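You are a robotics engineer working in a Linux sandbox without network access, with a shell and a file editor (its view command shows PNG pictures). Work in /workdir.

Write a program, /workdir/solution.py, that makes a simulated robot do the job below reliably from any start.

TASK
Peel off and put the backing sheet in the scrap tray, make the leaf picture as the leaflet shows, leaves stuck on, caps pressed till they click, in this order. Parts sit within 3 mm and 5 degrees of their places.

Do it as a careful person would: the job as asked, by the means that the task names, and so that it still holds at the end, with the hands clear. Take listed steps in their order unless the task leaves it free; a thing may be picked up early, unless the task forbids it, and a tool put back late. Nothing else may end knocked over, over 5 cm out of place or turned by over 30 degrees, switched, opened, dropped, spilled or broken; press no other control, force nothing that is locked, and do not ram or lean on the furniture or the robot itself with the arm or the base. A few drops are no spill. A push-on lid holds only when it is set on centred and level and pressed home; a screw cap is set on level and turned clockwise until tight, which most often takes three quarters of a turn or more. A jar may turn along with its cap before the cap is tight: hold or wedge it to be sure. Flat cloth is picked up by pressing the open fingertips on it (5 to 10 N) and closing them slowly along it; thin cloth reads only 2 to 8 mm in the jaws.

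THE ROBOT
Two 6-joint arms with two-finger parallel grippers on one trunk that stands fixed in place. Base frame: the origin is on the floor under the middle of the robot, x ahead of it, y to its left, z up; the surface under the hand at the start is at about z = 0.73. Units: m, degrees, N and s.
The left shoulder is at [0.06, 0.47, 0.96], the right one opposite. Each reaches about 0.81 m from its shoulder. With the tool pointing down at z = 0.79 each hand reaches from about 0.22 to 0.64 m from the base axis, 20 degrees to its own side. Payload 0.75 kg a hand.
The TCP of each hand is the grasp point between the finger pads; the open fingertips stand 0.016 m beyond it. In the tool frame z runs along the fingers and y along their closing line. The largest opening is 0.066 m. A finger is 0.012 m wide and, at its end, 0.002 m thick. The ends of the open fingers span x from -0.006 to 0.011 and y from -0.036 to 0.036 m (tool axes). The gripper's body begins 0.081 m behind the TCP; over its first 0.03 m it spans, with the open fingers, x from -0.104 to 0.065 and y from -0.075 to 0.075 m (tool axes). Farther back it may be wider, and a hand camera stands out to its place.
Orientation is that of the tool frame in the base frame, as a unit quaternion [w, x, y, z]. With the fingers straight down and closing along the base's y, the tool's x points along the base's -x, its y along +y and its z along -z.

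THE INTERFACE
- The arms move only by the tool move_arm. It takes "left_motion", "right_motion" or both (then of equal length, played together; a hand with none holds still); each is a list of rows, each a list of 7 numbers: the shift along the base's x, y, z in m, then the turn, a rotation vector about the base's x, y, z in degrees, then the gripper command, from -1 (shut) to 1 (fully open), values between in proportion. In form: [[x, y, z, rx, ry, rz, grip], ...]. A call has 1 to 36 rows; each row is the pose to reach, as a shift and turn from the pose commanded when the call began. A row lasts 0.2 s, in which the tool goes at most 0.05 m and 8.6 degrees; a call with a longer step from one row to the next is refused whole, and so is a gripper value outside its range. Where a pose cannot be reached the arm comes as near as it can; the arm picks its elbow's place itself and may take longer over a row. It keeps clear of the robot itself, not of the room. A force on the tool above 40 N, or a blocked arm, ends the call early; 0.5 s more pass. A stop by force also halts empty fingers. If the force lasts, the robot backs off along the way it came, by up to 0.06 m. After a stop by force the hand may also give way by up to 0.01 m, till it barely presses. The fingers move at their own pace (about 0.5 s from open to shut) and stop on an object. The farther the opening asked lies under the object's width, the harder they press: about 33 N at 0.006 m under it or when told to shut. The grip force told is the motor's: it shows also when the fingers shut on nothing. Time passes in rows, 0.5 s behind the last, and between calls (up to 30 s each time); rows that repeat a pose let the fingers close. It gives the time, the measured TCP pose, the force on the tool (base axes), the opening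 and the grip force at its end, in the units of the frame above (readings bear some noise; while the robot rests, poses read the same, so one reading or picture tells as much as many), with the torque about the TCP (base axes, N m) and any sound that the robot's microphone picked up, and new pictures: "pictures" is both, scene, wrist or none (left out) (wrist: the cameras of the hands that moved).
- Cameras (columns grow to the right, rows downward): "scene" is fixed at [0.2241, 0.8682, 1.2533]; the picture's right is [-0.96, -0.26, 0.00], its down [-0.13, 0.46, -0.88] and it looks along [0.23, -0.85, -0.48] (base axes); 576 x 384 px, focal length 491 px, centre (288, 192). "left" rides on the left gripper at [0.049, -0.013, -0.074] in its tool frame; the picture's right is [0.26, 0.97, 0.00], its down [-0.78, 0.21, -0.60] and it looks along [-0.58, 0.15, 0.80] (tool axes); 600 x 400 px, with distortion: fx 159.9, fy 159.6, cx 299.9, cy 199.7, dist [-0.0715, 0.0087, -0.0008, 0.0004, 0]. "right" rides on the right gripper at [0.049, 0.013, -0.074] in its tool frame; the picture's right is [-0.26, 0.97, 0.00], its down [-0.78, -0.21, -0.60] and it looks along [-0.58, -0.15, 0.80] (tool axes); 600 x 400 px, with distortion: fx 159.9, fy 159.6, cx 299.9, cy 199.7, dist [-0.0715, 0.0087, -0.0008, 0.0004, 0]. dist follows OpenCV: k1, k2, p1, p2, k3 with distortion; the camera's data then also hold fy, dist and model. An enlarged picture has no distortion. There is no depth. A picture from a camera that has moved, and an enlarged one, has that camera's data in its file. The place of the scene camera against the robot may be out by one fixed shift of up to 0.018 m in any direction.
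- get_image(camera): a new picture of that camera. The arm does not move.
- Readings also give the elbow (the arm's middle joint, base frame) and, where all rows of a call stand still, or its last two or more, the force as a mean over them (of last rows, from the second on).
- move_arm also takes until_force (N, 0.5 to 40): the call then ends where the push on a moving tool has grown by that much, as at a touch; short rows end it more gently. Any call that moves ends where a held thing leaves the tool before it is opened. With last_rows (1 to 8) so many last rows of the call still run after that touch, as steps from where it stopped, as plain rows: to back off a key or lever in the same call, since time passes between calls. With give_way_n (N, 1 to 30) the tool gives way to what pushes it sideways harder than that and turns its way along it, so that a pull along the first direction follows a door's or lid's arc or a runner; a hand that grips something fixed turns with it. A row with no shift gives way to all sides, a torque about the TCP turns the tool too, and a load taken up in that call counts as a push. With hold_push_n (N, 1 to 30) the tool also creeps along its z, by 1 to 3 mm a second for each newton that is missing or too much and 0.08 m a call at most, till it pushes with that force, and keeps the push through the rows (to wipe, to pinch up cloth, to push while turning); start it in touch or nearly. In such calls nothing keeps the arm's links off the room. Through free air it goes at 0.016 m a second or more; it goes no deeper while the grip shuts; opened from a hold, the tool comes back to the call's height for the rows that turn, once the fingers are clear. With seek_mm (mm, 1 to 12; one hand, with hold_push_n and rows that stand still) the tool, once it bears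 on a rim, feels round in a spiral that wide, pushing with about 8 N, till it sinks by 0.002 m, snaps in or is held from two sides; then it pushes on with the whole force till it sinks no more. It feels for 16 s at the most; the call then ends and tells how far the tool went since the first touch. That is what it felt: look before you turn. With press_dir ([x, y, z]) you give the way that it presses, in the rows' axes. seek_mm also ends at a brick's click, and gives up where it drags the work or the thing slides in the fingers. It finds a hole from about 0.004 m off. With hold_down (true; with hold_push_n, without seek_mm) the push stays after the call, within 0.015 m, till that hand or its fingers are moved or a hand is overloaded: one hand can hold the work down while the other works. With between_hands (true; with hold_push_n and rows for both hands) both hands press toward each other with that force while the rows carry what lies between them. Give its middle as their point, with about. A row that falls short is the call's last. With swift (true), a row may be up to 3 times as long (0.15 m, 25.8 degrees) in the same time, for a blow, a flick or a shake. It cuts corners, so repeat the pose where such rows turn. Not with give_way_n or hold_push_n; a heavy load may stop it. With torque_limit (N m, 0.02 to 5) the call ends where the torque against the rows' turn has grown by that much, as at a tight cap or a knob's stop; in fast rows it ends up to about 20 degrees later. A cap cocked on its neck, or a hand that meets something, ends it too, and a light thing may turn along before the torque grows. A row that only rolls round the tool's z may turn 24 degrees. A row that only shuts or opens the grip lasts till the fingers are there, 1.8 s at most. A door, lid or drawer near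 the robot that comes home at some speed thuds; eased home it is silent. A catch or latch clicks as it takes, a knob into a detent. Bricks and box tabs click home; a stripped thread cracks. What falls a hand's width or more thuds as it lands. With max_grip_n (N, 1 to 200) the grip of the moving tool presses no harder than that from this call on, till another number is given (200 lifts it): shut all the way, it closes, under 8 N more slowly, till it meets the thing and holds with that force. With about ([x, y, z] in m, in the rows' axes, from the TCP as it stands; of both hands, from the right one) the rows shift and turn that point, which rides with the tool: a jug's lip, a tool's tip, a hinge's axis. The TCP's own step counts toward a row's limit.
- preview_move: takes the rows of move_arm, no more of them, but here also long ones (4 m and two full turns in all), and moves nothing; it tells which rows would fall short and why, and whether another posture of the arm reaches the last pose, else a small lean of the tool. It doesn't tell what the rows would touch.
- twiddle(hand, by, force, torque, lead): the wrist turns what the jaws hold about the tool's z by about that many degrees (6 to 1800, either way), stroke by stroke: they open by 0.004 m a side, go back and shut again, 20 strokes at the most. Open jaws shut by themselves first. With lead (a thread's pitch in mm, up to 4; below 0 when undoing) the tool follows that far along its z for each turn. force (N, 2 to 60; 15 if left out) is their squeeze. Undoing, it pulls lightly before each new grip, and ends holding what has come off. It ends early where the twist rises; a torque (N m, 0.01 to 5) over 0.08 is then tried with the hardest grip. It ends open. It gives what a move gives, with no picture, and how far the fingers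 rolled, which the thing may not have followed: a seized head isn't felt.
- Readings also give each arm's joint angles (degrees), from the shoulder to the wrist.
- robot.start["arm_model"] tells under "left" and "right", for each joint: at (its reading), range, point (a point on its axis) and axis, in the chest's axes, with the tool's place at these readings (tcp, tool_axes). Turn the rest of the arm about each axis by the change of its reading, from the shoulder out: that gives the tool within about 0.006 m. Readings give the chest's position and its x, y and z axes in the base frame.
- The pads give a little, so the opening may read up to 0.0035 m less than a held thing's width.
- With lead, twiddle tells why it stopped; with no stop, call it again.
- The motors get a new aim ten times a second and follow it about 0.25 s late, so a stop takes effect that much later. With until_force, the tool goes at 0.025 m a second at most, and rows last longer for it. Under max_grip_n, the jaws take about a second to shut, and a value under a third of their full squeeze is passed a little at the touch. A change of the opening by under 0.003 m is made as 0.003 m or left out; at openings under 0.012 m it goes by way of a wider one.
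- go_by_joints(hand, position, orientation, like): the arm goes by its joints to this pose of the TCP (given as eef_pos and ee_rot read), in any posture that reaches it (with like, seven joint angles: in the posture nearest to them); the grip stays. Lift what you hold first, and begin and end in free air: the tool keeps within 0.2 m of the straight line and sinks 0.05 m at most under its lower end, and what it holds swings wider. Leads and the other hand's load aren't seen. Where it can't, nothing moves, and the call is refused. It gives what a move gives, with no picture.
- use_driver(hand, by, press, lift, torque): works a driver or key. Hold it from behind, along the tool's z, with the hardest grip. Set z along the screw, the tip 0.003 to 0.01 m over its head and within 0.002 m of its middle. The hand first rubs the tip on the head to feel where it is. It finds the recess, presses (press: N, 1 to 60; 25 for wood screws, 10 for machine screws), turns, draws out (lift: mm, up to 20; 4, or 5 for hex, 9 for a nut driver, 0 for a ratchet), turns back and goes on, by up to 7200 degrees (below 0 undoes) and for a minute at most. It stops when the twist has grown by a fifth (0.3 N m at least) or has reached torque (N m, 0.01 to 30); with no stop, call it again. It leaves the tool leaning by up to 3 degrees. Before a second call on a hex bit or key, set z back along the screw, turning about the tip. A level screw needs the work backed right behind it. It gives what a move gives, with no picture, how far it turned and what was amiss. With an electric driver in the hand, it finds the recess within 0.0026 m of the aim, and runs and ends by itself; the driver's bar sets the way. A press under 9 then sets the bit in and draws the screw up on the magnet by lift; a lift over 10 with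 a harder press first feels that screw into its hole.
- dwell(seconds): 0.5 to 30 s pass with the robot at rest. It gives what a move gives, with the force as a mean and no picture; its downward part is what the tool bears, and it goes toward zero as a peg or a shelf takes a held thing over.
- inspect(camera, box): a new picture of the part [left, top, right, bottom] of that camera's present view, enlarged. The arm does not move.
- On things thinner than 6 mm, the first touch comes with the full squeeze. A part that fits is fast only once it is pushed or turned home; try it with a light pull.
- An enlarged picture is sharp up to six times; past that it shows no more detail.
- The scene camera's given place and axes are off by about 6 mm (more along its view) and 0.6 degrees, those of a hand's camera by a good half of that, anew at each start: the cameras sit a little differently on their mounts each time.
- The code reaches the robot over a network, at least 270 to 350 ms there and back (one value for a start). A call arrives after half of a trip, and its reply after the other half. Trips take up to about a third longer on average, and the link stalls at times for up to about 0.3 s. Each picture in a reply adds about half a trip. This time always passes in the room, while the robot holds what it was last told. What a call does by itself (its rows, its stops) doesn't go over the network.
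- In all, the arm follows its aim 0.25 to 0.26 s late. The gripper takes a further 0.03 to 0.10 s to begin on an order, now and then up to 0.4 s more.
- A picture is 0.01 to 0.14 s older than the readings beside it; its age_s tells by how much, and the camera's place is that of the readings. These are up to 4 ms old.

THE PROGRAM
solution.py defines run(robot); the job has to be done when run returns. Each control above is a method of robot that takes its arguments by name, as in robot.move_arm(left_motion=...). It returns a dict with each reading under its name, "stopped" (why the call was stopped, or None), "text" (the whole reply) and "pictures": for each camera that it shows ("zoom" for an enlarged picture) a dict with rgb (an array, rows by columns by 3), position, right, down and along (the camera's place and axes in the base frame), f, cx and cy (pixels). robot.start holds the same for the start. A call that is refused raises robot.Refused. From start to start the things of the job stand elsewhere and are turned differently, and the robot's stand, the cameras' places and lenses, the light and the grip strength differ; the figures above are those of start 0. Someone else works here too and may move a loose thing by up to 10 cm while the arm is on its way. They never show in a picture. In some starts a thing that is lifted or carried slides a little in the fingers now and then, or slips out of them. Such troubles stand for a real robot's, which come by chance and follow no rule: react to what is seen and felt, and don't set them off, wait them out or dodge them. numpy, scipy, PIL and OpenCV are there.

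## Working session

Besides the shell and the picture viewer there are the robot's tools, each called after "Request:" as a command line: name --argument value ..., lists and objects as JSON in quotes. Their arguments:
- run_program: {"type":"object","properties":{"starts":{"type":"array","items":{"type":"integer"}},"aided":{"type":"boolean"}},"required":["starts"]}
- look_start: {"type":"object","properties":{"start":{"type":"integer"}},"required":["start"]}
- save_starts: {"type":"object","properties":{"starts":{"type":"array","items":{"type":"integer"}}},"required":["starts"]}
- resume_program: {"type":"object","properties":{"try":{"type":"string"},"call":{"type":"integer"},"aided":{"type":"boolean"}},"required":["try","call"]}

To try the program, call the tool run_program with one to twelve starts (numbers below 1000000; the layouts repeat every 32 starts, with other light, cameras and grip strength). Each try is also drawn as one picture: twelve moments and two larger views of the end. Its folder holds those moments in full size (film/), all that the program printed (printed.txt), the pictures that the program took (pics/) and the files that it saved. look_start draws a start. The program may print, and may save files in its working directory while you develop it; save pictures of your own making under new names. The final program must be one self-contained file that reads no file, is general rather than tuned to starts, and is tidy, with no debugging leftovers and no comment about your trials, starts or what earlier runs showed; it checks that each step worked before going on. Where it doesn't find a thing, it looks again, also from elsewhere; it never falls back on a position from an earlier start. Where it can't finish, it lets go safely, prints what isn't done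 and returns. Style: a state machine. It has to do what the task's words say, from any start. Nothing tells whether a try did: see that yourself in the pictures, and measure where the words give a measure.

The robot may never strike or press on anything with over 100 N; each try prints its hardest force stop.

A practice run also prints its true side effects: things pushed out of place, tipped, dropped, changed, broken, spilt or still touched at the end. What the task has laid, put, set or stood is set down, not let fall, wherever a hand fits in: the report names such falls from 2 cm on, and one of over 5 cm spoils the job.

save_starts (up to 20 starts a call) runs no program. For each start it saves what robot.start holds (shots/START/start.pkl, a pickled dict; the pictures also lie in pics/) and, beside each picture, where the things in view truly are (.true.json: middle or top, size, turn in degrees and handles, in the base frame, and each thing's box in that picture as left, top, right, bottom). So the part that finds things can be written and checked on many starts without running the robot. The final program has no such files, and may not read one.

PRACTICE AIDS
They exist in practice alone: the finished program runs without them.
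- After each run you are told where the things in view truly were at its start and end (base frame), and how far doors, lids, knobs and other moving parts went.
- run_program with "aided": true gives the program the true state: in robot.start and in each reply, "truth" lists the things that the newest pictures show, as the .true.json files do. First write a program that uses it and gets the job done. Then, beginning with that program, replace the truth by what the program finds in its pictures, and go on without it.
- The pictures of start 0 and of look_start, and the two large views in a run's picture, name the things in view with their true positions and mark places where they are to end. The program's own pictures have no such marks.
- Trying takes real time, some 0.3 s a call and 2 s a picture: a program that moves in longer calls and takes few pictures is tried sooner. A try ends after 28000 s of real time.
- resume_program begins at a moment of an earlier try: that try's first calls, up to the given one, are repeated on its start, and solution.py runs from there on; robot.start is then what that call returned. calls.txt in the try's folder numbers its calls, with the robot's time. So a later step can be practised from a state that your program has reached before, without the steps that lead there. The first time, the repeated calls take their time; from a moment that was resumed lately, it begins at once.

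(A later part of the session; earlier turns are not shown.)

```bash
cd /workdir; cat src/g_plan.py src/h_worker.py
```

```text
# ---------------------------------------------------------------- choosing hands and holds

DETOUR = 0.25
IMPOSSIBLE = 10.0
HEADINGS = np.arange(-120, 121, 10) * DEG

# A hand takes a part from start to goal; tool is its pose in the frame of the part.
Way = namedtuple("Way", "hand tool start goal cost")
Slide = namedtuple("Slide", "legs panel cost")


class Planner:
    """Weighs the ways to move a part. An effort of 1 is the most that an arm can do."""

    def __init__(self, scene, hands):
        self.scene, self.hands = scene, hands

    def efforts(self, part, poses, crowded=True):
        """The effort of each hand and hold (the last two axes) with the part at these poses."""
        tools = poses[..., None] @ part.holds
        crowding = self.scene.crowding(tools, part) if crowded else 0
        return np.stack([hand.strain(tools) + crowding for hand in self.hands], -2)

    def easiest(self, part, poses, crowded=True):
        return self.efforts(part, part.alike(poses), crowded).min(-3)

    @staticmethod
    def cost(part, first, second):
        worse = np.maximum(first, second)
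        return part.hold_costs + worse + 0.2 * np.minimum(first, second) + IMPOSSIBLE * (worse >= 1)

    def laying(self, part, panels):
        """The least cost of bringing the part from where it lies to its place, for each pose of the panel."""
        at_places = self.easiest(part, panels @ part.place, False)
        return self.cost(part, self.easiest(part, part.pose), at_places).min((-2, -1))

    def way(self, part, goal, dragged=False):
        """The best way to the goal or, unless the part is dragged, to a pose that looks like it."""
        starts, goals = part.alike(part.pose), part.alike(goal)
        swings = np.abs(wrap(starts.yaw[:, None] - goals.yaw))
        swings = np.where(np.eye(len(swings), dtype=bool) | (not dragged), swings * part.half, 2 * IMPOSSIBLE)
        costs = self.cost(part, self.efforts(part, starts)[:, None], self.efforts(part, goals, not dragged))
        costs += swings[..., None, None]
        start, end, hand, hold = best = lowest(costs)
        return Way(self.hands[hand], part.holds[hold], starts[start], goals[end], costs[best])

    def free_spots(self, part):
        """Points on the board with room for the part and the fingers."""
        scene, room = self.scene, part.half + 0.018
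        points = scene.mat.pose(lattice(np.arange(-0.21, 0.08, 0.024), np.arange(-0.33, 0.331, 0.033),
                                        BOARD_Z - MAT_Z)).reshape(-1, 3)
        return points[(scene.floor(points, room, part) < BOARD_Z + 0.0005) & (scene.board.distance(points) < -room + 0.002)]

    def relay(self, part, goal):
        """The best pose at which to put the part down and take it anew on its way, and the cost of both legs."""
        yaws = np.arange(0, part.symmetry - 1e-6, 20 * DEG)
        stops = Pose.flat(self.free_spots(part)[:, None] + UP * part.thick, yaws).listed()
        if not len(stops.p):
            return None, 2 * IMPOSSIBLE
        at_stops = self.easiest(part, stops, False)
        legs = [self.cost(part, self.easiest(part, end), at_stops).min((-2, -1)) for end in (part.pose, goal)]
        costs = 0.4 * legs[0] + legs[1] + 0.1 * length(stops.p - part.pose.p)
        return stops[costs.argmin()], costs.min() + DETOUR

    def righting(self, cap):
        """The way that turns a fallen cap most nearly upright, to a spot where the hand can lean either way."""
        axis, grip = cap.pose.R[:, 2], Pose(UP * 0.003 - FINGER_TIP)
        headings = HEADINGS if axis[2] < -0.9 else wrap(bearing(axis) + np.array([0, np.pi]))
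        picks = Pose(cap.pose.p, tool_axes(headings[:, None], TILTS)) @ grip
        spots = self.free_spots(cap)[:, None, None] + UP * 0.009
        puts = Pose(spots, tool_axes(HEADINGS[::2, None], TILTS)) @ grip
        leans = np.abs(wrap(np.arctan2(along(headings) @ axis, axis[2])[:, None, None] + TILTS[:, None] - TILTS))
        turns = 0.4 * leans + np.where(leans < 100 * DEG, np.clip(leans / DEG - 20, 0, 16) / 16, 1 + leans / 4)
        options = []
        for hand in self.hands:
            at_puts = (hand.strain(puts) + self.scene.crowding(puts, cap)).max(-1)
            put = lowest(at_puts + 0.5 * length(spots[:, 0] - cap.pose.p))
            effort = np.maximum(hand.strain(picks) + self.scene.crowding(picks, cap), at_puts[put])
            effort += IMPOSSIBLE * (effort >= 1)
            heading, first, last = best = lowest(effort[..., None] + turns)
            tool = cap.pose.inverse() @ picks[heading, first]
            goal = puts[put][last] @ tool.inverse()
            goal = goal.raised(cap.half * np.sin(goal.lean) + cap.thick * abs(np.cos(goal.lean)) - 0.009)
            options.append((effort[heading, first] + turns[best], Way(hand, tool, cap.pose, goal, effort[heading, first])))
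        return min(options, key=lambda option: option[0])[1]

    def drag(self, handle, starts, goal):
        """The least cost of sliding the panel, held by the handle, from each of the starts to the goal."""
        first, second = (self.efforts(handle, handle.alike(panel @ handle.local), False) for panel in (starts, goal))
        return self.cost(handle, first, second).min((-3, -2, -1))

    def slides(self):
        """Where the panel can be slid; the first choice is to leave it."""
        scene = self.scene
        slides = [Slide([], scene.panel.pose, 0.0)]
        for legs in self._by_frame() if scene.frame.base else self._by_pins():
            stops = [scene.panel.pose] + [goal for _, goal in legs]
            if legs and all(map(self.clear_for_panel, stops, stops[1:])):
                costs = [DETOUR + 0.2 * self.drag(handle, start, goal) + 0.5 * length(goal.p - start.p)
                         for start, (handle, goal) in zip(stops, legs)]
                slides.append(Slide(legs, stops[-1], sum(costs)))
        return slides, Pose([slide.panel.p for slide in slides], [slide.panel.R for slide in slides])

    def _by_frame(self):
        scene = self.scene
        for shift in lattice(np.arange(-0.06, 0.001, 0.02), np.arange(-0.16, 0.161, 0.04), scene.panel.thick).reshape(-1, 3):
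            goal = scene.mat.pose @ Pose(shift)
            yield [(scene.frame, goal)] * int(length(goal.p - scene.panel.pose.p) > 0.015)

    def _by_pins(self):
        """A pin takes the panel along its own diagonal without turning it. Pushes come before pulls."""
        scene = self.scene
        here = CORNERS[:2] @ scene.mat.pose.inverse()(scene.panel.pose.p) / 2
        for there in product((0, 0.02, 0.03, 0.04, 0.05), repeat=2):
            legs, pose = [], scene.panel.pose
            for amount, index in sorted(zip(there - here, (0, 1))):
                if abs(amount) > 0.009:
                    pose = pose @ Pose(CORNERS[index] * amount)
                    legs.append((scene.pins[index], pose))
            yield legs

    def clear_for_panel(self, start, goal):
        panel = self.scene.panel
        rim = square_edges(panel.half, 0).points
        swept = np.linspace(start(rim), goal(rim), 16)[4:]
        return self.scene.floor(swept, 0.005, panel).max() < MAT_Z + 0.001

    def best_slide(self, steps):
        """The slide that pays best. Each of the steps ahead gives its costs for an array of the panel's poses."""
        slides, panels = self.slides()
        legs = (np.abs((panels.p[:, None] - panels.p) @ self.scene.mat.pose.R @ CORNERS[:2].T) > 0.018).sum(-1)
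        ahead = np.zeros(len(slides))
        for costs_with in reversed(steps):
            ahead = costs_with(panels) ** 2 + (ahead + 1.3 * DETOUR * legs).min(1)
        return slides[np.argmin(ahead + [slide.cost for slide in slides])]

    def next_cap(self, caps, pins):
        """Shares the caps out among the pins. Returns the next cap, its pin, and the slide that comes first."""
        slides, panels = self.slides()
        at_caps = np.array([self.easiest(cap, cap.pose) for cap in caps])
        at_pins = np.array([self.easiest(caps[0], panels @ pin.local @ pin.seat, False) for pin in pins])
        direct = self.cost(Cap, at_caps[:, None, None], at_pins).min((-2, -1))
        relayed = self.cost(Cap, 0.1, at_pins).min((-2, -1)) + DETOUR + 0.1
        pairs = np.minimum(direct, relayed) + [slide.cost for slide in slides]
        each = np.arange(len(caps))
        order = min(permutations(range(len(pins)), len(caps)), key=lambda order: pairs[each, order].min(1).sum())
        costs = pairs[each, order]
        if (costs.argmin(1) == 0).any():
            slide, cap = 0, np.where(costs.argmin(1) == 0, costs[:, 0], np.inf).argmin()
        else:
            slide = np.minimum(costs, costs.min(1, keepdims=True) + DETOUR).sum(0).argmin()
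            cap = (costs[:, slide] - costs.min(1)).argmin()
        return caps[cap], pins[order[cap]], slides[slide]
# ---------------------------------------------------------------- looking, taking and putting

CLEAR_Z = 0.805
HOVER = 0.035
REGION_HALF = 0.115
NEAR_REGIONS = [(-0.17, y) for y in (-0.1, -0.31, 0.1, 0.31)]
FAR_REGIONS = [(0.05, y) for y in (0.31, 0.1, -0.1, -0.31)]
PROBES = [0 * UP] + [0.0015 * along(angle * DEG) for angle in (0, 180, 60, 240, 120, 300)]


class Worker:
    """The two hands at work, one at a time; the other waits at the side."""

    def __init__(self, robot):
        self.link, self.scene = Link(robot), Scene()
        self.hands = self.left, self.right = [Hand(self.link, side) for side in SHOULDER]
        self.planner = Planner(self.scene, self.hands)
        self.hand, self.origin, self.handled = self.left, None, None

    def travel(self, goal):
        """Goes up, across and down."""
        ways = [pose.raised(CLEAR_Z - pose(FINGER_TIP)[2]) for pose in (self.hand.pose, goal)
                if pose(FINGER_TIP)[2] < CLEAR_Z - 0.004]
        self.hand.move(*ways, goal, step=0.035)

    def park(self):
        self.travel(Pose((0.3, 0.44 * self.hand.sign, 0.98), tool_axes(0)))
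        self.hand.open_to(OPENING)

    def use(self, hand):
        if hand is not self.hand:
            self.park()
            self.hand = hand
        if not hand.calibrated:
            self._calibrate()
        if not hand.located:
            self._locate()
        return hand

    def _calibrate(self):
        """Tries the fingertips against one background after another."""
        hand = self.hand
        for heading, tilt in ((30, 25), (0, 0), (55, 40), (-20, 45), (10, -15)):
            self.travel(tips_at((0.38, 0.42 * hand.sign, 1.0), hand.sign * heading * DEG, tilt * DEG))
            if hand.calibrate():
                return
        raise Setback(f"the {hand.side} camera doesn't make out the fingertips")

    def _locate(self):
        """Finds the mat, or once that is known, the hand's own place against it."""
        hand, scene = self.hand, self.scene
        for x, y, heading in ((0.4, 0.07, -12), (0.35, 0.16, -25), (0.45, -0.03, -5), (0.42, 0.2, -10)):
            if scene.known:
                x, y = scene.mat.pose((x - 0.53, y * hand.sign, 0))[:2] * [1, hand.sign]
            self.travel(tips_at((x, y * hand.sign, 1.0), heading * hand.sign * DEG, 12 * DEG))
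            if scene.known or scene.find_mat(hand):
                scene.look(hand, scene.mat.surroundings(0.02))
                if scene.mat.match > 0.5 and scene.mat.in_sight > 100:
                    hand.located = True
                    return
        raise Setback(f"the {hand.side} camera doesn't find the mat")

    def view(self, point, distance, slant, *focus):
        """Looks at a point from this far, and from about this far off the vertical, where things don't glare."""
        headings = HEADINGS[7:-7, None]
        tools = Pose(point, tool_axes(headings, TILTS)) @ Pose(np.array([0.085, 0, -1]) * distance - [0.049, 0, -0.074])
        costs = [2 * hand.strain(tools) + np.abs(TILTS + 5 * DEG - slant) + 0.1 * np.abs(headings)
                 + 0.6 * length(point - SHOULDER[hand.side]) + 0.08 * (hand is not self.hand) for hand in self.hands]
        hand, heading, tilt = lowest(costs)
        self.use(self.hands[hand])
        self.travel(tools[heading, tilt])
        self.hand.open_to(OPENING)
        return self.scene.look(self.hand, *focus)

    def sweep(self, parts, centres, distance=0.27, slant=22 * DEG):
        """Looks round each centre in turn, till all the parts are found."""
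        scene = self.scene
        for centre in centres:
            missing = [part for part in parts if part not in scene.known]
            if not missing:
                return
            wide, close = self.view(centre, distance, slant, centre + CORNERS * REGION_HALF)
            for part in missing:
                view, half = (wide, 0.3) if part.half > 0.05 else (close, REGION_HALF)
                if not scene.find(self.hand, part, view, centre, half) and part in scene.caps:
                    break

    def regions(self, places):
        return [self.scene.mat.pose((x, y, 0)) for x, y in places]

    def require(self, part):
        """Looks for a part that isn't known: where it was last, then everywhere, then from elsewhere."""
        last = [np.r_[part.pose.p[:2], MAT_Z]] if part.local else []
        for distance, slant in ((0.24, 22 * DEG), (0.3, 34 * DEG), (0.22, -8 * DEG)):
            self.sweep([part], last, distance, slant)
        for distance, slant in ((0.24, 26 * DEG), (0.22, 5 * DEG)):
            self.sweep([part], self.regions(NEAR_REGIONS + FAR_REGIONS), distance, slant)
        if part not in self.scene.known:
            raise Setback(f"the {part.name} is nowhere to be seen")

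    def look_at_panel(self, *focus):
        """A look before something is put on the panel, or done to it."""
        before, views = self.scene.panel.pose, self.scene.look(self.hand, *focus)
        if not self.scene.find_panel(views[0]):
            raise Setback("the panel doesn't show where it was")
        if length(self.scene.panel.pose.p - before.p) > 0.015:
            raise Setback("the panel has been moved")
        return views

    def reach_for(self, part, way):
        """Brings the open fingers round the part."""
        if way.cost >= IMPOSSIBLE:
            raise Setback(f"no hand can take the {part.name} where it should go")
        hand, scene = self.use(way.hand), self.scene
        self.travel((way.start @ way.tool).raised(HOVER))
        self.handled = part
        hand.open_to(part.gap)
        if part.base:
            self.look_at_panel(part.surroundings(0.015))
        elif not scene.find(hand, part, scene.look(hand, part.surroundings(0.02))[1], way.start.p, 0.02, [way.start]):
            raise Setback(f"the {part.name} isn't where it was")
        change = part.nearest_to(way.start) - way.start
        if length(change[:3]) > 0.012 or length(change[3:]) > 20 * DEG:
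            raise Setback(f"the {part.name} lies otherwise than it seemed")
        for height in (0.012, 0):
            tool = (part.nearest_to(way.start) @ way.tool).raised(height)
            hand.move(tool.raised(0.002))
            hand.settle(tool, across=0.0012, height=0.001 + height / 5, angle=1.5 * DEG)
            scene.look(hand, (hand.pose @ way.tool.inverse()).p + CORNERS * min(part.half + 0.008, 0.06))
            if part.in_sight > 20 and part.match < 0.2:
                scene.forget(part if part.base is None else None)
                raise Setback(f"the {part.name} isn't under the fingers")
        hand.settle(part.nearest_to(way.start) @ way.tool, across=0.0015, height=0.001, angle=2 * DEG)
        return hand

    def pick(self, part, way):
        hand = self.reach_for(part, way)
        self.origin = part.nearest_to(way.start)
        hand.open_to(0)
        self.scene.forget(part)
        part.put(self.origin, spread_of())
        if hand.gap < 0.006 and part is not self.scene.sheet:
            raise Setback(f"the fingers missed the {part.name}")
        hand.held, hand.hold = part, part.gripped(hand.pose.inverse() @ self.origin)

    def over(self, target, height=0.0):
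        """The tool pose that has the held part this far over the target."""
        return (target.pose @ self.hand.hold.inverse()).raised(height)

    def carry(self, target):
        """Lifts the held part just over all that is in the way, and takes it over the target."""
        hand, part = self.hand, self.hand.held
        start, goal = (hand.pose @ hand.hold).p, target.pose.p
        level = self.scene.floor(np.linspace(start, goal, 40), 1.2 * part.half + 0.012).max() + part.thick + 0.013
        hand.move(hand.pose.raised(max(level - start[2], 0.004)))
        hand.move(self.over(target, level - goal[2]))

    def look_at_held(self, target):
        hand = self.hand
        focus = (hand.pose @ hand.hold).p + CORNERS * (hand.held.half + 0.006)
        views = self.look_at_panel(focus) if target.base else self.scene.look(hand, focus)
        if hand.held.in_sight > 20 and hand.held.match < 0.2:
            raise Setback(f"the {hand.held.name} has shifted in the fingers")
        return views

    def set_down(self, target):
        """Lowers the held part onto the target and lets go."""
        hand = self.hand
        for height in (0.009, 0.003):
            self.look_at_held(target)
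            if height > 0.005:
                hand.move(self.over(target, height + 0.002))
            hand.settle(self.over(target, height), hand.hold.p, across=0.0008, height=0.001 + height / 5)
        hand.settle(self.over(target, 0.0004), hand.hold.p, across=0.0007, height=0.0009)
        self.let_go()

    def let_go(self):
        hand, part = self.hand, self.hand.held
        hand.relax()
        part.put(hand.pose @ hand.hold, spread_of())
        hand.held = None
        hand.open_to(part.gap)
        hand.move(hand.pose.raised(0.025))

    def shift(self, part, way):
        """Puts the part down elsewhere on the board."""
        self.pick(part, way)
        target = Body(way.goal)
        self.carry(target)
        self.set_down(target)
        view = self.scene.look(self.hand, part.surroundings(0.03))[1]
        self.scene.find(self.hand, part, view, part.pose.p, 0.03)
        self.require(part)

    def fetch(self, part, base, place):
        """Takes the part and carries it over a place on the base, by way of a stop if that is easier."""
        way = self.planner.way(part, base.pose @ place)
        if way.cost > DETOUR + 0.2 and part.half < 0.05:
            stop, cost = self.planner.relay(part, base.pose @ place)
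            if cost < way.cost:
                self.shift(part, self.planner.way(part, stop))
                way = self.planner.way(part, base.pose @ place)
        target = Body()
        target.put(way.goal, spread_of(), base)
        self.pick(part, way)
        self.carry(target)
        return target

    def thread(self, target, depth):
        """Feels the held part down over pins that enter it by this depth, trying beside the aim if they block it."""
        hand = self.hand
        angle = min(0.0008 / hand.held.half, 1.5 * DEG)
        for probe in PROBES:
            aside = turn(UP * heading_of(hand.pose)) @ probe
            for _ in range(2):
                hand.settle(self.over(target, depth + 0.003).shifted(aside), hand.hold.p, 0.0006, 0.001, angle)
                before = self.over(target) - hand.pose
                self.look_at_held(target)
                if length((self.over(target) - hand.pose - before)[:2]) < 0.0004:
                    break
            hand.settle(self.over(target, depth + 0.0025).shifted(aside), hand.hold.p, 0.0005, 0.001, angle)
            if self._sink(self.over(target).shifted(aside), angle) < depth - 0.004:
                return
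            hand.relax()
            hand.move(self.over(target, depth + 0.004).shifted(aside), trust=0.3)
        raise Setback(f"the {hand.held.name} doesn't go over the pin")

    def _sink(self, goal, angle):
        """Lowers the held part in small steps, as far as it goes with ease. Returns its height over the goal."""
        hand, stalls = self.hand, 0
        weights = np.array([0.0005, 0.0005, 0.0007, angle, angle, angle])
        height = -hand.miss(goal, hand.hold.p)[2]
        while height > 0.0012 and stalls < 3:
            hand.nudge(goal.raised(height - 0.002 - 0.0007 * stalls), hand.hold.p, weights, trust=0)
            height, before = -hand.miss(goal, hand.hold.p)[2], height
            stalls = stalls + 1 if before - height < 0.0006 else 0
        return height

    def slide(self, slide):
        for handle, goal in slide.legs:
            self.drag(handle, goal)

    def drag(self, handle, goal):
        """Slides the panel to the goal by a pin or by the frame."""
        panel, way = self.scene.panel, self.planner.way(handle, goal @ handle.local, dragged=True)
        hand = self.reach_for(handle, way)
        hand.open_to(0)
        if hand.gap < 0.002:
            raise Setback(f"the fingers missed the {handle.name}")
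        start, sag = handle.nearest_to(way.start), hand.sag
        hold = handle.gripped(hand.pose.inverse() @ start) @ start.inverse() @ panel.pose
        tool = (goal @ hold.inverse()).raised(0.0005)
        try:
            hand.move(tool, step=0.008, trust=0.7)
            for _ in range(4 if handle is self.scene.frame else 0):
                hand.nudge(tool, hold.p, np.array([0.0006, 0.0006, 0.002, 0.02, 0.02, 0.004]), trust=0.5)
        finally:
            panel.put((hand.pose @ hold).levelled(panel.top), lying(0.003, 3 * DEG))
            hand.sag = sag
        hand.relax()
        hand.open_to(handle.gap)
        hand.move(hand.pose.raised(2 * HOVER))
        self.look_at_panel()

    def back_off(self):
        """Leaves the hand empty and clear of everything; a part that it holds goes back where it was."""
        hand, part = self.hand, self.hand.held
        if part and (hand.gap > 0.004 or part is self.scene.sheet):
            try:
                self.carry(Body(self.origin))
                hand.move(self.over(Body(self.origin), 0.003))
                hand.settle(self.over(Body(self.origin), 0.002), hand.hold.p, 0.002, 0.0015, 3 * DEG)
            except Setback as setback:
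                print(f"Setback: {setback}")
        if part:
            part.put(hand.pose @ hand.hold, spread_of())
            hand.held = None
        if hand.opening == 0:
            hand.open_to(self.handled.gap)
        hand.move(hand.pose.raised(max(CLEAR_Z + 0.02 - hand.pose(FINGER_TIP)[2], 0.002)))
        self.scene.panel.loosen(lying(0.002, 1 * DEG))
```

```bash
cd /workdir; cat src/i_job.py; cat dbg.py; cat lg.sh vv.py lab.py; ls; ls tries 2>/dev/null | tail -20
```

```text
# ---------------------------------------------------------------- the job

PATIENCE = 6


class State(Enum):
    SURVEY = auto()
    PEEL = auto()
    LEAVES = auto()
    FRAME = auto()
    CAPS = auto()
    CENTRE = auto()
    CHECK = auto()
    END = auto()


class Job:
    """The state machine. Each state does one piece of work, checks it, and names the next state."""

    def __init__(self, robot):
        self.worker = Worker(robot)
        self.scene, self.planner = self.worker.scene, self.worker.planner
        self.peeled, self.capped, self.tries = False, {}, Counter()

    def run(self):
        steps = {State.SURVEY: self.survey, State.PEEL: self.peel, State.LEAVES: self.lay_leaf,
                 State.FRAME: self.lay_frame, State.CAPS: self.press_cap, State.CENTRE: self.centre_panel,
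                 State.CHECK: self.check}
        state, setbacks = State.SURVEY, Counter()
        while state is not State.END:
            try:
                state = steps[state]()
            except Setback as setback:
                print(f"Setback: {setback}")
                stage = (state, len(self.left_to_do()))
                setbacks[stage] += 1
                self.safely(self.worker.back_off)
                if setbacks[stage] > PATIENCE:
                    state = State.END
        self.safely(self.worker.park)
        print(f"Not done: {', '.join(self.left_to_do())}." if self.left_to_do() else "The leaf picture is finished.")

    @staticmethod
    def safely(action):
        for _ in range(3):
            try:
                return action()
            except Setback as setback:
                print(f"Setback: {setback}")

    def left_to_do(self):
        scene = self.scene
        return ([] if self.peeled else [scene.sheet.name]) + [
            part.name for part in scene.loose([*scene.leaves, scene.frame, *scene.caps])]

    def survey(self):
        worker, scene = self.worker, self.scene
        worker.use(worker.right)
        for part in (scene.tray, scene.frame):
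            scene.find(worker.right, part, worker.right.wide, scene.mat.pose.p, 0.36)
        worker.sweep([scene.tray, scene.frame, *scene.leaves, *scene.caps], worker.regions(NEAR_REGIONS))
        return State.PEEL

    def peel(self):
        worker, scene, planner = self.worker, self.scene, self.planner
        sheet, tray = scene.sheet, scene.tray
        worker.require(tray)
        worker.require(sheet)
        if sheet.base:
            worker.slide(planner.best_slide([lambda panels: self._tab_costs(panels).min(-1), *self._layings()]))
        hold = self._tab_costs(sheet.pose).argmin()
        worker.pick(sheet, Way(worker.right, sheet.holds[hold], sheet.pose, None, self._tab_costs(sheet.pose)[hold]))
        hand = worker.hand
        scene.panel.loosen(lying(0.003, 2 * DEG))
        hand.move(hand.pose.raised(0.03))
        floor = Pose.flat(tray.pose.p - UP * tray.depth, wrap(tray.pose.yaw, tray.symmetry))
        tool = floor @ sheet.holds[self._tab_costs(floor).argmin()]
        hand.move(tool.raised(0.036))
        scene.look(hand)
        hand.move(tool.raised(0.008))
        hand.settle(tool.raised(0.005), across=0.002, height=0.002, angle=2 * DEG)
        worker.let_go()
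        sheet.pose = floor
        wide = worker.view(floor.p, 0.24, 15 * DEG)[0]
        if not (scene.find(worker.hand, tray, wide, floor.p, 0.15) and scene.find(worker.hand, sheet, wide, floor.p, 0.15)
                and tray.contains(sheet.pose(CORNERS * sheet.half)).all()):
            raise Setback("the backing sheet isn't in the tray")
        sheet.pose = sheet.nearest_to(floor)
        self.peeled = True
        return State.LEAVES

    def _tab_costs(self, poses):
        """The cost of each hold on the tab for the right hand, on whose side the tray stands."""
        sheet = self.scene.sheet
        strain = self.worker.right.strain(poses[..., None] @ sheet.holds)
        return Planner.cost(sheet, strain, 0)

    def lay_leaf(self):
        worker, scene, planner = self.worker, self.scene, self.planner
        leaves = scene.loose(scene.leaves)
        if not leaves:
            return State.FRAME
        leaf = leaves[0]
        worker.require(leaf)
        worker.slide(planner.best_slide(self._layings()))
        worker.set_down(worker.fetch(leaf, scene.panel, leaf.place))
        self.tries[leaf] += 1
        self._check_leaf(leaf)
        self._stick(leaf)
        self._check_leaf(leaf)
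        leaf.put(leaf.pose, leaf.spread, scene.panel)
        return State.LEAVES

    def _layings(self):
        scene = self.scene
        return [partial(self.planner.laying, part) for part in scene.loose([*scene.leaves, scene.frame])
                if part in scene.known]

    def misplacement(self, part):
        """How far the part is from its place on the panel, as a share of the 3 mm and 5 degrees allowed."""
        place = self.scene.panel.pose @ part.place
        miss = part.nearest_to(place) - place
        return max(length(miss[:2]) / 0.003, length(miss[3:]) / (5 * DEG))

    def _check_leaf(self, leaf):
        scene = self.scene
        scene.note(leaf, leaf.pose.levelled(scene.panel.top + leaf.thick), lying(0.0015, 3 * DEG))
        self.worker.look_at_panel(leaf.surroundings())
        if leaf.match < 0.3:
            scene.forget(leaf)
            raise Setback(f"the {leaf.name} doesn't show at its place")
        if self.misplacement(leaf) > (0.6 if self.tries[leaf] < 3 else 0.9):
            raise Setback(f"the {leaf.name} lies off its place")

    def _stick(self, leaf):
        """Presses the leaf onto the glue with the shut fingertips."""
        hand = self.worker.hand
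        hand.open_to(0)
        top = pads_at(leaf.pose.p, heading_of(hand.pose), tilt_of(hand.pose), 0.0001)
        hand.move(top.raised(0.005))
        hand.settle(top.raised(0.003), across=0.002, height=0.0015, angle=3 * DEG)
        hand.press(top.raised(-0.0005), FINGER_TIP, 12)
        hand.link.call("dwell", seconds=1.5)
        hand.relax()
        hand.move(top.raised(0.025))
        hand.open_to(OPENING)

    def lay_frame(self):
        worker, scene, frame = self.worker, self.scene, self.scene.frame
        worker.require(frame)
        worker.slide(self.planner.best_slide(self._layings()))
        target = worker.fetch(frame, scene.panel, frame.place)
        hand = worker.hand
        worker.look_at_held(target)
        hand.move(worker.over(target, Pin.height + 0.005))
        worker.thread(target, Pin.height)
        worker.let_go()
        hand.open_to(OPENING)
        scene.note(frame, target.pose, spread_of(0.001, 1 * DEG), scene.panel)
        scene.look(hand, frame.surroundings())
        miss = frame.pose - target.pose
        if frame.match < 0.35 or np.abs(miss[:3]).max() > 0.0025 or length(miss[3:]) > 2 * DEG:
            scene.forget(frame)
            frame.put(frame.pose, spread_of())
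            raise Setback("the frame doesn't sit on the panel")
        frame.put(frame.pose.levelled(target.pose.p[2]), lying(0.0004, 0.3 * DEG), scene.panel)
        return State.CAPS

    def press_cap(self):
        worker, scene, planner = self.worker, self.scene, self.planner
        if not scene.loose(scene.caps):
            return State.CENTRE
        if not any(cap in scene.known for cap in scene.loose(scene.caps)):
            worker.require(scene.loose(scene.caps)[0])
        caps = [cap for cap in scene.loose(scene.caps) if cap in scene.known]
        for cap in caps:
            if cap.pose.lean > 15 * DEG:
                self.tries[cap] += 1
                if self.tries[cap] > PATIENCE:
                    raise Setback("a cap won't stand upright")
                worker.shift(cap, planner.righting(cap))
                return State.CAPS
        cap, pin, slide = planner.next_cap(caps, [pin for pin in scene.pins if pin not in self.capped])
        worker.slide(slide)
        target = worker.fetch(cap, pin, pin.seat)
        hand, depth = worker.hand, Pin.height - Frame.thick
        hand.move(worker.over(target, depth + 0.005).shifted(0.012 * along(heading_of(hand.pose))))
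        worker.look_at_panel(pin.surroundings(0.012))
        hand.move(worker.over(target, depth + 0.004))
        clicks = worker.link.clicks
        worker.thread(target, depth)
        for force in (18, 26, 33):
            if worker.link.clicks == clicks:
                hand.press(worker.over(target), hand.hold.p, force)
        if worker.link.clicks == clicks:
            raise Setback("the cap doesn't click")
        scene.panel.loosen(lying(0.002, 1 * DEG))
        worker.let_go()
        scene.note(cap, target.pose, lying(0.0003, 0), scene.panel)
        self.capped[pin] = cap
        worker.look_at_panel(cap.surroundings(0.012))
        return State.CAPS

    def centre_panel(self):
        """Slides the finished picture back to the middle of the mat."""
        worker, scene = self.worker, self.scene
        middle = scene.mat.pose.raised(scene.panel.thick)
        worker.view(scene.mat.pose.p, 0.24, 20 * DEG, scene.mat.surroundings())
        self.tries[scene.panel] += 1
        miss = scene.panel.pose(CORNERS * PIN_AT) - middle(CORNERS * PIN_AT)
        if length(miss).max() < 0.002 or self.tries[scene.panel] > 3:
            return State.CHECK
        worker.slide(self.planner.best_slide([partial(self.planner.drag, scene.frame, goal=middle)]))
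        worker.drag(scene.frame, middle)
        return State.CENTRE

    def check(self):
        scene = self.scene
        for part in (*scene.leaves, scene.frame):
            if self.misplacement(part) > 1:
                print(f"The {part.name} is off its place.")
        return State.END


def run(robot):
    Job(robot).run()
# ======== dev helpers
import pickle, time, traceback, builtins
np.set_printoptions(precision=1, suppress=True, linewidth=220)
G = dict(job=None, n=0, calls=0, truth={})
def pr(*a): builtins.print(*a, file=open('out.txt', 'a'))
def print(*a): builtins.print(*a); pr('!!', *a)
def tw(x): return np.r_[x[:3] * 1e3, x[3:] / DEG]
def things(r):
    T = r.get('truth') or []; return T.get('things', T) if isinstance(T, dict) else T
_call0 = Link.call
def _call1(self, control, **a):
    r = _call0(self, control, **a); G['calls'] += 1; G['t'] = r.get('time_s', G.get('t'))
    extra = [l[:200] for l in r['text'].split('\n') if l.startswith(('heard', 'stopped')) or 'out of reach' in l]
    if extra: pr('   REPLY', G['calls'], G['t'], extra)
    if things(r): G['truth'] = things(r)
    return r
Link.call = _call1
def keep(view, bodies):
    G['n'] += 1
    d = dict(rgb=cv2.imencode('.jpg', view.colour[..., :3].astype(np.uint8), [1, 97, cv2.IMWRITE_JPEG_SAMPLING_FACTOR, cv2.IMWRITE_JPEG_SAMPLING_FACTOR_444])[1], focal=view.focal, centre=view.centre, dist=view.dist, p=view.pose.p, R=view.pose.R, hidden=cv2.imencode('.png', view.hidden)[1].ravel(),
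             bodies=[(b.name, b.pose.p, b.pose.R, b.base is not None) for b in bodies])
    pickle.dump((G['n'] - 1, d, [b.edges_in(view, bodies).points.astype(np.float32) for b in bodies]), open('views.pkl', 'ab'))
    return G['n'] - 1
_look0 = Scene.look
def _look1(self, hand, *a):
    p0 = hand.pose; views = _look0(self, hand, *a); B = self.known + ([hand.held] if hand.held else [])
    if hand.held: hand.held.pose = hand.pose @ hand.hold
    for v in views: n = keep(v, B)
    pr('      look', n, hand.side[0], tw(hand.pose - p0), 'a%.2f' % self.agreement(), ' '.join('%s%.2f/%d' % (b.name[:3], b.match, b.in_sight) for b in B if b.in_sight > 25 or b is hand.held or b.name == 'pin' and b.in_sight), ('H%s' % tw(hand.hold - G['hold'])) if hand.held and 'hold' in G else '')
    return views
Scene.look = _look1
def rel(S, pose): p = S.mat.pose.inverse() @ pose; return '%s y%.0f l%.0f' % ((p.p * 1e3).round(), p.yaw / DEG, p.lean / DEG)
_find0 = Scene.find
def _find1(self, hand, part, *a):
    t0 = time.time(); ok = _find0(self, hand, part, *a)
    pr('    find' if ok else '      nofind', part.name, ('%.2f/%d %s' % (part.match, part.in_sight, rel(self, part.pose))) if ok else '', '%.1fs' % (time.time() - t0))
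    return ok
Scene.find = _find1
_fit0 = fit_edges
def fit_edges(views, bodies, *a, **k):
    r = _fit0(views, bodies, *a, **k)
    if type(bodies[0]) is Body: pr('    calib %.2f' % bodies[0].match, keep(views[0], []))
    return r
def logged(cls, name, fmt=lambda *a: ''):
    f0 = getattr(cls, name)
    def f1(self, *a, **k):
        pr(('' if cls is Job else '  ') + name.upper(), 'c%d' % G['calls'], 't%s' % G.get('t'), fmt(self, *a)); return f0(self, *a, **k)
    setattr(cls, name, f1)
for n in ('survey', 'peel', 'lay_leaf', 'lay_frame', 'press_cap', 'centre_panel', 'check'): logged(Job, n)
def wfmt(w, part, way):
    t = way.start @ way.tool; g = (way.goal or way.start) @ way.tool
    return '%s %s cost %.2f tilt %.0f>%.0f head %.0f>%.0f to %s' % (part.name, way.hand.side, way.cost, tilt_of(t) / DEG, tilt_of(g) / DEG, heading_of(t) / DEG, heading_of(g) / DEG, rel(w.scene, way.goal or way.start))
logged(Worker, 'reach_for', wfmt); logged(Worker, 'back_off')
_slide0 = Worker.drag
def _slide1(self, handle, goal):
    _slide0(self, handle, goal)
    pr('  SLID', tw(self.scene.panel.pose - goal), now('foil'))
Worker.drag = _slide1
_pick0 = Worker.pick
def _pick1(self, part, way):
    _pick0(self, part, way); G['hold'] = self.hand.hold; pr('    picked gap', self.hand.gap, tw(self.hand.hold - way.tool.inverse()))
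Worker.pick = _pick1
_sink0 = Worker._sink
def _sink1(self, goal, *a):
    h = self.hand; m0 = -h.miss(goal, h.hold.p); c = G['calls']; ok = _sink0(self, goal, *a); pr('    sink', G['calls'] - c, tw(m0), tw(-h.miss(goal, h.hold.p))); return ok
Worker._sink = _sink1
_press0 = Hand.press
def _press1(self, goal, point, force):
    r = _press0(self, goal, point, force); pr('     press', force, tw(-self.miss(goal, point)), self.reading('contact_force')); return r
Hand.press = _press1
def now(*names):
    if not things(G['robot'].start): return ''
    r = G['job'].worker.link.call('get_image', camera='scene')
    return ' '.join('%s%s/%.0f/%d' % (t['name'][:4], (np.array(t['centre']) * 1e3).astype(int), t['yaw'] + 90, t['tilt']) for t in things(r) if 'centre' in t and any(n in t['name'] for n in names))
_mis0 = Job.misplacement
def _mis1(self, part):
    m = _mis0(self, part); place = self.scene.panel.pose @ part.place; pr('    placed', part.name, '%.2f' % m, tw(part.nearest_to(place) - place)[[0, 1, 5]]); return m
Job.misplacement = _mis1
def run(robot):
    G['robot'] = robot; job = G['job'] = Job(robot); t0 = time.time()
    try: job.run()
    except Exception: pr(traceback.format_exc())
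    pr('END t', G.get('t'), 'calls', G['calls'], 'real %.0f' % (time.time() - t0), 'cpu %.0f' % time.process_time())
#!/bin/bash
grep -v -E " look |nofind" runs/$1/out.txt | cut -c1-${2:-190}
import sys
from lab import *
run=sorted(glob.glob('runs/'+sys.argv[1]))[0]; R=records(run)
idx=eval('np.r_[%s]'%sys.argv[2])
sheet([drawn(loadview(R[i]),'h' in sys.argv[3:],'n' not in sys.argv[3:]) for i in idx if i<len(R)],3 if len(idx) not in (2,4) else 2,scale=.75 if len(idx)>6 else 1)
import glob,pickle,json,time
for _f in sorted(glob.glob('/workdir/src/[a-y]_*.py')): exec(compile(open(_f).read(),_f,'exec'))
from PIL import Image
np.set_printoptions(precision=2,suppress=True,linewidth=200)
COL=[(255,0,255),(0,255,0),(255,255,0),(0,255,255),(255,0,0)]*9
def dots(im,view,pts):
    for p,col in zip(pts,COL):
        uv=view.project(p)
        for u in uv[view.shows(uv)]: cv2.circle(im,(int(u[0]*8+.5),int(u[1]*8+.5)),6,col,-1,cv2.LINE_AA,3)
    return im
def rgb(v): return np.ascontiguousarray(v.colour[...,:3].astype(np.uint8))
def show(view,bodies=()): return dots(rgb(view),view,[b.edges_in(view,bodies).points for b in bodies])
def sheet(ims,cols=3,out='/tmp/m.png',scale=1):
    ims=[cv2.resize(i,None,fx=scale,fy=scale,interpolation=cv2.INTER_AREA) if scale!=1 else i for i in ims]
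    h=max(i.shape[0] for i in ims); w=max(i.shape[1] for i in ims); M=np.zeros((h*-(-len(ims)//cols),w*cols,3),np.uint8)
    for k,i in enumerate(ims): M[k//cols*h:,k%cols*w:][:i.shape[0],:i.shape[1]]=i
    Image.fromarray(M).save(out)
def tw(x): return np.r_[x[:3]*1e3,x[3:]/DEG]
def loadview(rec):
    tag,d,pts=rec
    im=d['rgb'] if d['rgb'].ndim==3 else cv2.imdecode(d['rgb'],1)
    v=View(dict(rgb=im,f=1,cx=0,cy=0,right=[1,0,0],down=[0,1,0],along=[0,0,1],position=[0,0,0]))
    v.focal,v.centre,v.dist=d['focal'],d['centre'],d['dist']; v.pose=Pose(d['p'],d['R'])
    h=d['hidden']; v.hidden=cv2.imdecode(h,0) if h[1]==80 else np.unpackbits(h)[:v.size.prod()].reshape(v.size[::-1]); v.tag=tag; v.pts=pts; v.d=d; return v
def records(run):
    out=[]; f=open(run+'/views.pkl','rb')
    while True:
        try: r=pickle.load(f)
        except EOFError: return out
        out+= r if isinstance(r,list) else [r]
def drawn(v,hid=False,dot=True):
    im=rgb(v)
    if hid: cv2.drawContours(im,cv2.findContours(v.hidden,cv2.RETR_LIST,cv2.CHAIN_APPROX_SIMPLE)[0],-1,(0,120,255))
    if dot: dots(im,v,v.pts)
    cv2.putText(im,str(v.tag),(4,14),0,.5,(0,0,0),3); cv2.putText(im,str(v.tag),(4,14),0,.5,(255,255,255),1)
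    return im
def scene_of(v):
    S=Scene(); z=spread_of(); pools={}
    for b in [S.mat,S.panel,S.sheet,S.tray,S.frame]+S.leaves+S.pins+S.caps: pools.setdefault(b.name,[]).append(b)
    for name,p,R,based in v.d['bodies']:
        b=pools[name].pop(0); S.note(b,Pose(p,R),z,S.panel if based else None)
    for p in (S.board,S.stands): p.put(S.mat.pose@p.place,z)
    return S
__pycache__
build.sh
c1.py
c2.py
c3.py
c4.py
c5.py
c6.py
caps.py
dbg.py
ed.py
exp.py
lab.py
lg.sh
old
pics
runs
shots
solution.py
src
start0
t1.py
t2.py
tab.py
vv.py
```

```bash
cd /workdir; ls runs | tail -14; ./lg.sh 038_start1 170 | head -190
```

```text
035_start20
035_start23
035_start25
035_start4
036_start11
037_start11
037_start23
037_start3
038_start1
038_start10
038_start12
038_start23
038_start25
038_start4
SURVEY c0 tNone 
    calib 0.98 0
    find scrap tray 0.95/109 [  -1. -243.   19.] y0 l0 0.7s
    find frame 0.91/227 [  0. 250.   7.] y2 l0 1.2s
    find orange leaf 0.66/100 [-170. -134.   13.] y8 l0 3.0s
    find purple leaf 0.75/95 [-170.  -44.   13.] y-21 l0 4.6s
    find cap 0.83/52 [-228.  -58.    4.] y-2 l0 1.0s
    find cap 0.90/53 [-125. -317.    4.] y-2 l0 2.7s
    calib 0.86 7
    find red leaf 0.73/96 [-170.   45.   13.] y-12 l0 2.4s
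    find green leaf 0.67/100 [-170.  135.   13.] y15 l0 1.8s
    find cap 0.87/50 [-214.  373.   -5.] y-2 l0 2.4s
    find cap 0.60/49 [-228.  324.    5.] y-2 l0 2.1s
PEEL c37 t62.9 
  REACH_FOR c37 t62.9 pin left cost 0.00 tilt 0>0 head -48>-48 to [-123.  123.   21.] y-50 l0
  SLID [ 2.  -3.3  0.   0.   0.  -0.6] foil[472  59 751]/0/0
  REACH_FOR c56 t94.6 backing sheet right cost 0.44 tilt -0>-0 head -44>-44 to [-38.  37.   6.] y-1 l0
    picked gap 0.0 [  0.    3.8 -27.5 -20.    0.    0. ]
    find scrap tray 0.97/123 [  -1. -245.   19.] y-0 l0 0.1s
    find backing sheet 0.85/128 [  -3. -247.    5.] y1 l0 0.6s
LAY_LEAF c88 t145.6 
  REACH_FOR c88 t145.6 red leaf left cost 0.18 tilt 12>12 head -54>-19 to [ 3. 75. 12.] y24 l0
    find red leaf 0.75/95 [-170.   45.   13.] y-12 l0 0.4s
    picked gap 0.0563 [-1.1  0.  -0.4  0.2 -0.3  0.2]
    placed red leaf 0.05 [-0.1 -0.1  0.3]
     press 12 [ 0.9 -0.7  1.1 -0.1 -0.3 -0.4] [5.9, -3.8, 18.8]
    placed red leaf 0.06 [ 0.1 -0.2  0.3]
LAY_LEAF c142 t219.6 
  REACH_FOR c142 t219.6 green leaf left cost 0.48 tilt 24>24 head 15>-27 to [ 2. -7. 12.] y-26 l0
    find green leaf 0.74/102 [-170.  135.   13.] y15 l0 0.5s
    picked gap 0.0444 [-0.4 -0.5 -0.5  0.1 -0.1 -0.5]
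!! Setback: the green leaf has shifted in the fingers
  BACK_OFF c163 t250.9 
LAY_LEAF c170 t264.0 
    find green leaf 0.65/97 [-164.  136.   13.] y33 l0 1.3s
  REACH_FOR c173 t268.6 green leaf left cost 0.35 tilt 30>30 head 33>-27 to [ 2. -7. 12.] y-26 l0
    find green leaf 0.66/99 [-165.  136.   13.] y33 l0 0.3s
    picked gap 0.0521 [-0.5 -0.  -0.1  0.1 -0.8  0.5]
   REPLY 190 296.0 ['stopped in row 4 (left hand): the held thing left the tool; the commanded pose is now the measured one']
!! Setback: the left arm was stopped: stopped in row 4 (left hand): the held thing left the tool; the commanded pose is now the measured one
  BACK_OFF c190 t296.0 
LAY_LEAF c192 t299.2 
    find green leaf 0.63/95 [-142.  160.    5.] y143 l0 1.2s
  REACH_FOR c195 t304.4 green leaf left cost 0.09 tilt 0>0 head 8>-76 to [-138.  198.    5.] y58 l0
!! Setback: the green leaf isn't where it was
  BACK_OFF c198 t312.3 
LAY_LEAF c199 t315.3 
    find green leaf 0.65/103 [-133.  216.    5.] y147 l0 1.3s
  REACH_FOR c202 t319.9 green leaf left cost 0.09 tilt 0>0 head 13>-76 to [-162.  198.    5.] y58 l0
    find green leaf 0.66/106 [-133.  216.    5.] y147 l0 0.4s
    picked gap 0.0516 [ 0.7  0.3  0.3 -0.3  0.2 -0.2]
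    find green leaf 0.62/104 [-162.  198.    5.] y58 l0 0.2s
  REACH_FOR c234 t365.9 green leaf left cost 0.40 tilt 30>30 head 58>-26 to [ 2. -7. 12.] y-26 l0
    find green leaf 0.71/100 [-162.  198.    5.] y58 l0 0.3s
    picked gap 0.052 [ 0.6 -0.3 -0.1  0.1 -0.3  0.2]
!! Setback: the left hand doesn't get where it should
  BACK_OFF c274 t423.4 
LAY_LEAF c281 t436.4 
    find green leaf 0.67/99 [-163.  198.    5.] y58 l0 1.3s
  REACH_FOR c284 t442.6 green leaf left cost 0.40 tilt 30>30 head 58>-27 to [ 2. -8. 12.] y-26 l0
    find green leaf 0.71/99 [-163.  199.    5.] y59 l0 0.3s
    picked gap 0.0522 [-0.5 -0.5 -0.  -0.1 -0.3  0.5]
   REPLY 301 470.5 ['stopped in row 4 (left hand): the held thing left the tool; the commanded pose is now the measured one']
!! Setback: the left arm was stopped: stopped in row 4 (left hand): the held thing left the tool; the commanded pose is now the measured one
  BACK_OFF c301 t470.5 
LAY_LEAF c303 t473.7 
    find green leaf 0.72/99 [-135.  237.    5.] y-110 l0 1.1s
  REACH_FOR c306 t479.9 green leaf left cost 0.17 tilt 0>0 head -65>84 to [-186.  198.    5.] y38 l0
    find green leaf 0.65/108 [-135.  237.    5.] y-110 l0 0.4s
    picked gap 0.0516 [ 1.5  0.6 -0.3  0.3  0.5 -0.4]
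    find green leaf 0.69/107 [-185.  198.    5.] y38 l0 0.3s
  REACH_FOR c343 t531.7 green leaf left cost 0.40 tilt 30>30 head 38>-26 to [ 2. -8. 12.] y-26 l0
    find green leaf 0.75/98 [-185.  198.    5.] y38 l0 0.2s
    picked gap 0.0522 [-0.9  0.1  1.3 -0.4 -0.4  0.1]
    placed green leaf 0.32 [-0.9 -0.2 -0.5]
     press 12 [ 0.9 -1.1  1.2  0.1 -0.3 -0.1] [-5.0, 5.8, 18.8]
    placed green leaf 0.26 [-0.8 -0.1 -0.5]
LAY_LEAF c393 t601.0 
  REACH_FOR c393 t601.0 orange leaf left cost 0.48 tilt 30>30 head -48>42 to [-162.  198.    5.] y98 l0
    find orange leaf 0.72/100 [-169. -136.   13.] y8 l0 0.3s
    picked gap 0.0543 [ 1.3 -1.3  1.   0.5 -0.4  0. ]
    find orange leaf 0.73/100 [-162.  198.    5.] y98 l0 0.3s
  REACH_FOR c431 t653.1 orange leaf left cost 0.07 tilt 0>0 head -26>-86 to [-78.  76.  12.] y39 l0
    find orange leaf 0.69/106 [-163.  198.    5.] y98 l0 0.3s
    picked gap 0.052 [ 1.3  0.2 -0.2 -0.2  0.6  0.1]
!! Setback: the orange leaf has shifted in the fingers
  BACK_OFF c450 t683.4 
LAY_LEAF c458 t697.7 
    find orange leaf 0.69/102 [-166.  203.    5.] y61 l0 1.2s
  REACH_FOR c461 t701.5 orange leaf left cost 0.04 tilt 0>0 head -7>-30 to [-78.  76.  12.] y39 l0
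    find orange leaf 0.73/109 [-166.  203.    5.] y61 l0 0.2s
    picked gap 0.0543 [ 0.8  0.5 -0.6 -0.1  0.3 -0.5]
    placed orange leaf 0.14 [0.2 0.4 0.2]
     press 12 [-0.6 -0.2  1.2  0.   0.  -0.1] [5.3, -4.1, 19.7]
    placed orange leaf 0.12 [0.2 0.3 0.2]
LAY_LEAF c510 t768.7 
  REACH_FOR c510 t768.7 purple leaf left cost 0.14 tilt 12>12 head -40>-57 to [-79.  -6.  12.] y-36 l0
    find purple leaf 0.77/95 [-169.  -45.   13.] y-20 l0 0.3s
    picked gap 0.0447 [ 0.3  0.4  0.3 -0.2  0.2 -0. ]
    placed purple leaf 0.13 [-0.2  0.3  0.4]
     press 12 [ 1.7 -0.2  1.4 -0.1 -0.1  0.1] [-7.4, 9.6, 17.0]
    placed purple leaf 0.23 [-0.4  0.5  0.3]
LAY_LEAF c554 t829.3 
LAY_FRAME c554 t829.3 
  REACH_FOR c554 t829.3 frame left cost 0.12 tilt 12>12 head 4>0 to [-37.  34.  14.] y-1 l0
    find frame 0.81/269 [  0. 250.   7.] y2 l0 0.1s
    picked gap 0.011 [ 0.1  0.   0.6 -0.   0.1  0. ]
!! Setback: the left hand doesn't get where it should
  BACK_OFF c591 t878.7 
LAY_FRAME c599 t891.9 
    find frame 0.90/362 [ -0. 248.   6.] y2 l0 0.3s
  REACH_FOR c603 t896.8 frame left cost 0.75 tilt -0>0 head 94>-90 to [-38.  33.  14.] y-91 l0
    find frame 0.87/213 [ -0. 248.   6.] y2 l0 0.1s
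    picked gap 0.011 [-0.4  0.  -0.5  0.  -0.3  0. ]
    sink 12 [ 0.2  0.2 17.5 -0.   0.2  0. ] [ 0.7 -0.2  6.6 -0.3 -0.1 -0.1]
PRESS_CAP c675 t988.7 
  REACH_FOR c675 t988.7 cap left cost 0.04 tilt -6>-6 head -30>-50 to [-119.  118.   20.] y-51 l0
    find cap 0.67/51 [-228.  324.    5.] y-2 l0 0.3s
    picked gap 0.0136 [-0.3  0.   0.2  0.  -0.1 -0.1]
!! Setback: the left hand doesn't get where it should
  BACK_OFF c720 t1046.8 
PRESS_CAP c727 t1059.0 
  REACH_FOR c727 t1059.0 cap right cost 0.04 tilt 6>6 head 30>50 to [-123.  -48.   20.] y49 l0
    find cap 0.89/53 [-125. -317.    5.] y-2 l0 0.4s
    picked gap 0.0138 [ 0.7 -0.  -0.5 -0.   0.5 -0. ]
    sink 5 [ 0.1  0.4  9.7  0.1 -0.   0.1] [ 1.3  1.3  8.3  0.5 -0.4 -0.2]
    sink 5 [-0.2 -0.2  9.6  0.7 -0.8 -0.1] [ 1.2  2.3  8.1  1.4 -1.2 -0. ]
    sink 6 [-0.  -0.   9.1 -0.3  0.2 -0.1] [ 0.   0.2  2.7 -0.4  0.2 -0.1]
   REPLY 811 1162.3 ['heard: snap']
     press 18 [-1.5 -1.  -0.1 -0.2  0.   0.4] [-5.8, -6.6, 23.4]
PRESS_CAP c816 t1167.5 
  REACH_FOR c816 t1167.5 cap left cost 0.13 tilt -6>-6 head 50>40 to [-118.  119.   20.] y39 l0
    find cap 0.78/51 [-228.  -59.    5.] y-2 l0 0.4s
    picked gap 0.0138 [ 0.3 -0.   1.7  0.   0.3 -0.1]
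!! Setback: the left hand doesn't get where it should
  BACK_OFF c872 t1241.7 
PRESS_CAP c878 t1252.7 
  REACH_FOR c878 t1252.7 cap left cost 0.19 tilt -12>-12 head -90>-80 to [-117.  119.   20.] y-81 l0
    find cap 0.79/50 [-213.  373.   -4.] y-2 l0 0.4s
    picked gap 0.014 [-0.8 -0.   0.4 -0.1  0.3  0.2]
    sink 11 [ 0.4 -0.1  9.7  0.6 -0.1 -0.1] [ 0.   0.6  1.1  0.8  0.1 -0.1]
   REPLY 924 1314.8 ['heard: snap']
     press 18 [-0.7  1.1 -0.2 -0.4 -0.  -0.1] [3.6, -4.3, 7.6]
PRESS_CAP c929 t1320.2 
    find cap 0.64/49 [-228.  -58.    5.] y-2 l0 0.8s
  REACH_FOR c934 t1327.3 cap left cost 0.40 tilt -30>-30 head 70>90 to [ 48. 114.  20.] y88 l0
    find cap 0.83/48 [-228.  -58.    4.] y-2 l0 0.4s
    picked gap 0.014 [-1.9  0.  -0.4 -0.2 -0.4  0.3]
    sink 8 [-0.2  0.2  9.5  0.2 -0.3  0.4] [ 0.3  0.1  2.  -0.  -0.9  0.5]
   REPLY 978 1389.6 ['heard: snap']
     press 18 [ 0.4  0.4  0.  -0.1 -0.1  0.1] [-2.0, 0.9, 21.9]
PRESS_CAP c983 t1394.9 
    find cap 0.65/49 [-230.  324.    5.] y-2 l0 0.9s
  REACH_FOR c989 t1406.8 frame left cost 0.12 tilt 12>12 head -0>2 to [-60. 160.  14.] y-0 l0
  SLID [-1.   0.9  0.   0.   0.   0.1] foil[449 182 750]/0/0
  REACH_FOR c1018 t1448.0 cap left cost 0.30 tilt -24>-24 head 60>92 to [22. 78. 20.] y90 l0
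    find cap 0.84/48 [-229.  324.    4.] y-2 l0 0.4s
    picked gap 0.0136 [-0.3 -0.  -0.3  0.   0.  -0.1]
    sink 10 [-0.1  0.2  9.3 -0.1 -1.2  0.1] [ 0.3 -0.5  2.9 -0.6 -0.6  0.6]
   REPLY 1065 1510.4 ['heard: snap']
     press 18 [ 0.8 -0.5  1.2 -0.1  0.   0.3] [5.6, -2.9, 20.7]
PRESS_CAP c1070 t1515.8 
CENTRE_PANEL c1070 t1515.8 
   REPLY 1072 1522.2 ['left hand out of reach, approached as far as the arm can: row 1 (row 1: joint 2 at its end (1 is at the shoulder); short by 0.008 m and 2.0 degrees
!! Setback: the left arm was stopped: out of reach
  BACK_OFF c1072 t1522.2 
CENTRE_PANEL c1073 t1523.7 
  REACH_FOR c1077 t1530.2 frame left cost 0.50 tilt 24>24 head -88>-88 to [-0.  0. 14.] y-90 l0
  SLID [-4.3 -4.9  0.   0.   0.  -0.9] foil[506  18 751]/-1/0
CENTRE_PANEL c1101 t1567.2 
  REACH_FOR c1105 t1573.8 frame left cost 0.52 tilt 24>24 head -89>-88 to [-0.  0. 14.] y-90 l0
  SLID [3.7 4.8 0.  0.  0.  0.7] foil[514  27 751]/0/0
CENTRE_PANEL c1128 t1606.0 
  REACH_FOR c1132 t1612.5 frame left cost 0.51 tilt 24>24 head -88>-88 to [-0.  0. 14.] y-90 l0
!! Setback: the frame isn't under the fingers
  BACK_OFF c1140 t1625.0 
CENTRE_PANEL c1141 t1628.5 
CHECK c1145 t1634.7 
    placed red leaf 0.09 [0.2 0.1 0.4]
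    placed green leaf 0.26 [-0.8  0.  -0.4]
    placed orange leaf 0.16 [0.3 0.3 0.2]
    placed purple leaf 0.24 [-0.2  0.7  0.3]
    placed frame 0.11 [-0.3  0.1  0. ]
!! The leaf picture is finished.
END t 1640.0 calls 1146 real 806 cpu 108
```

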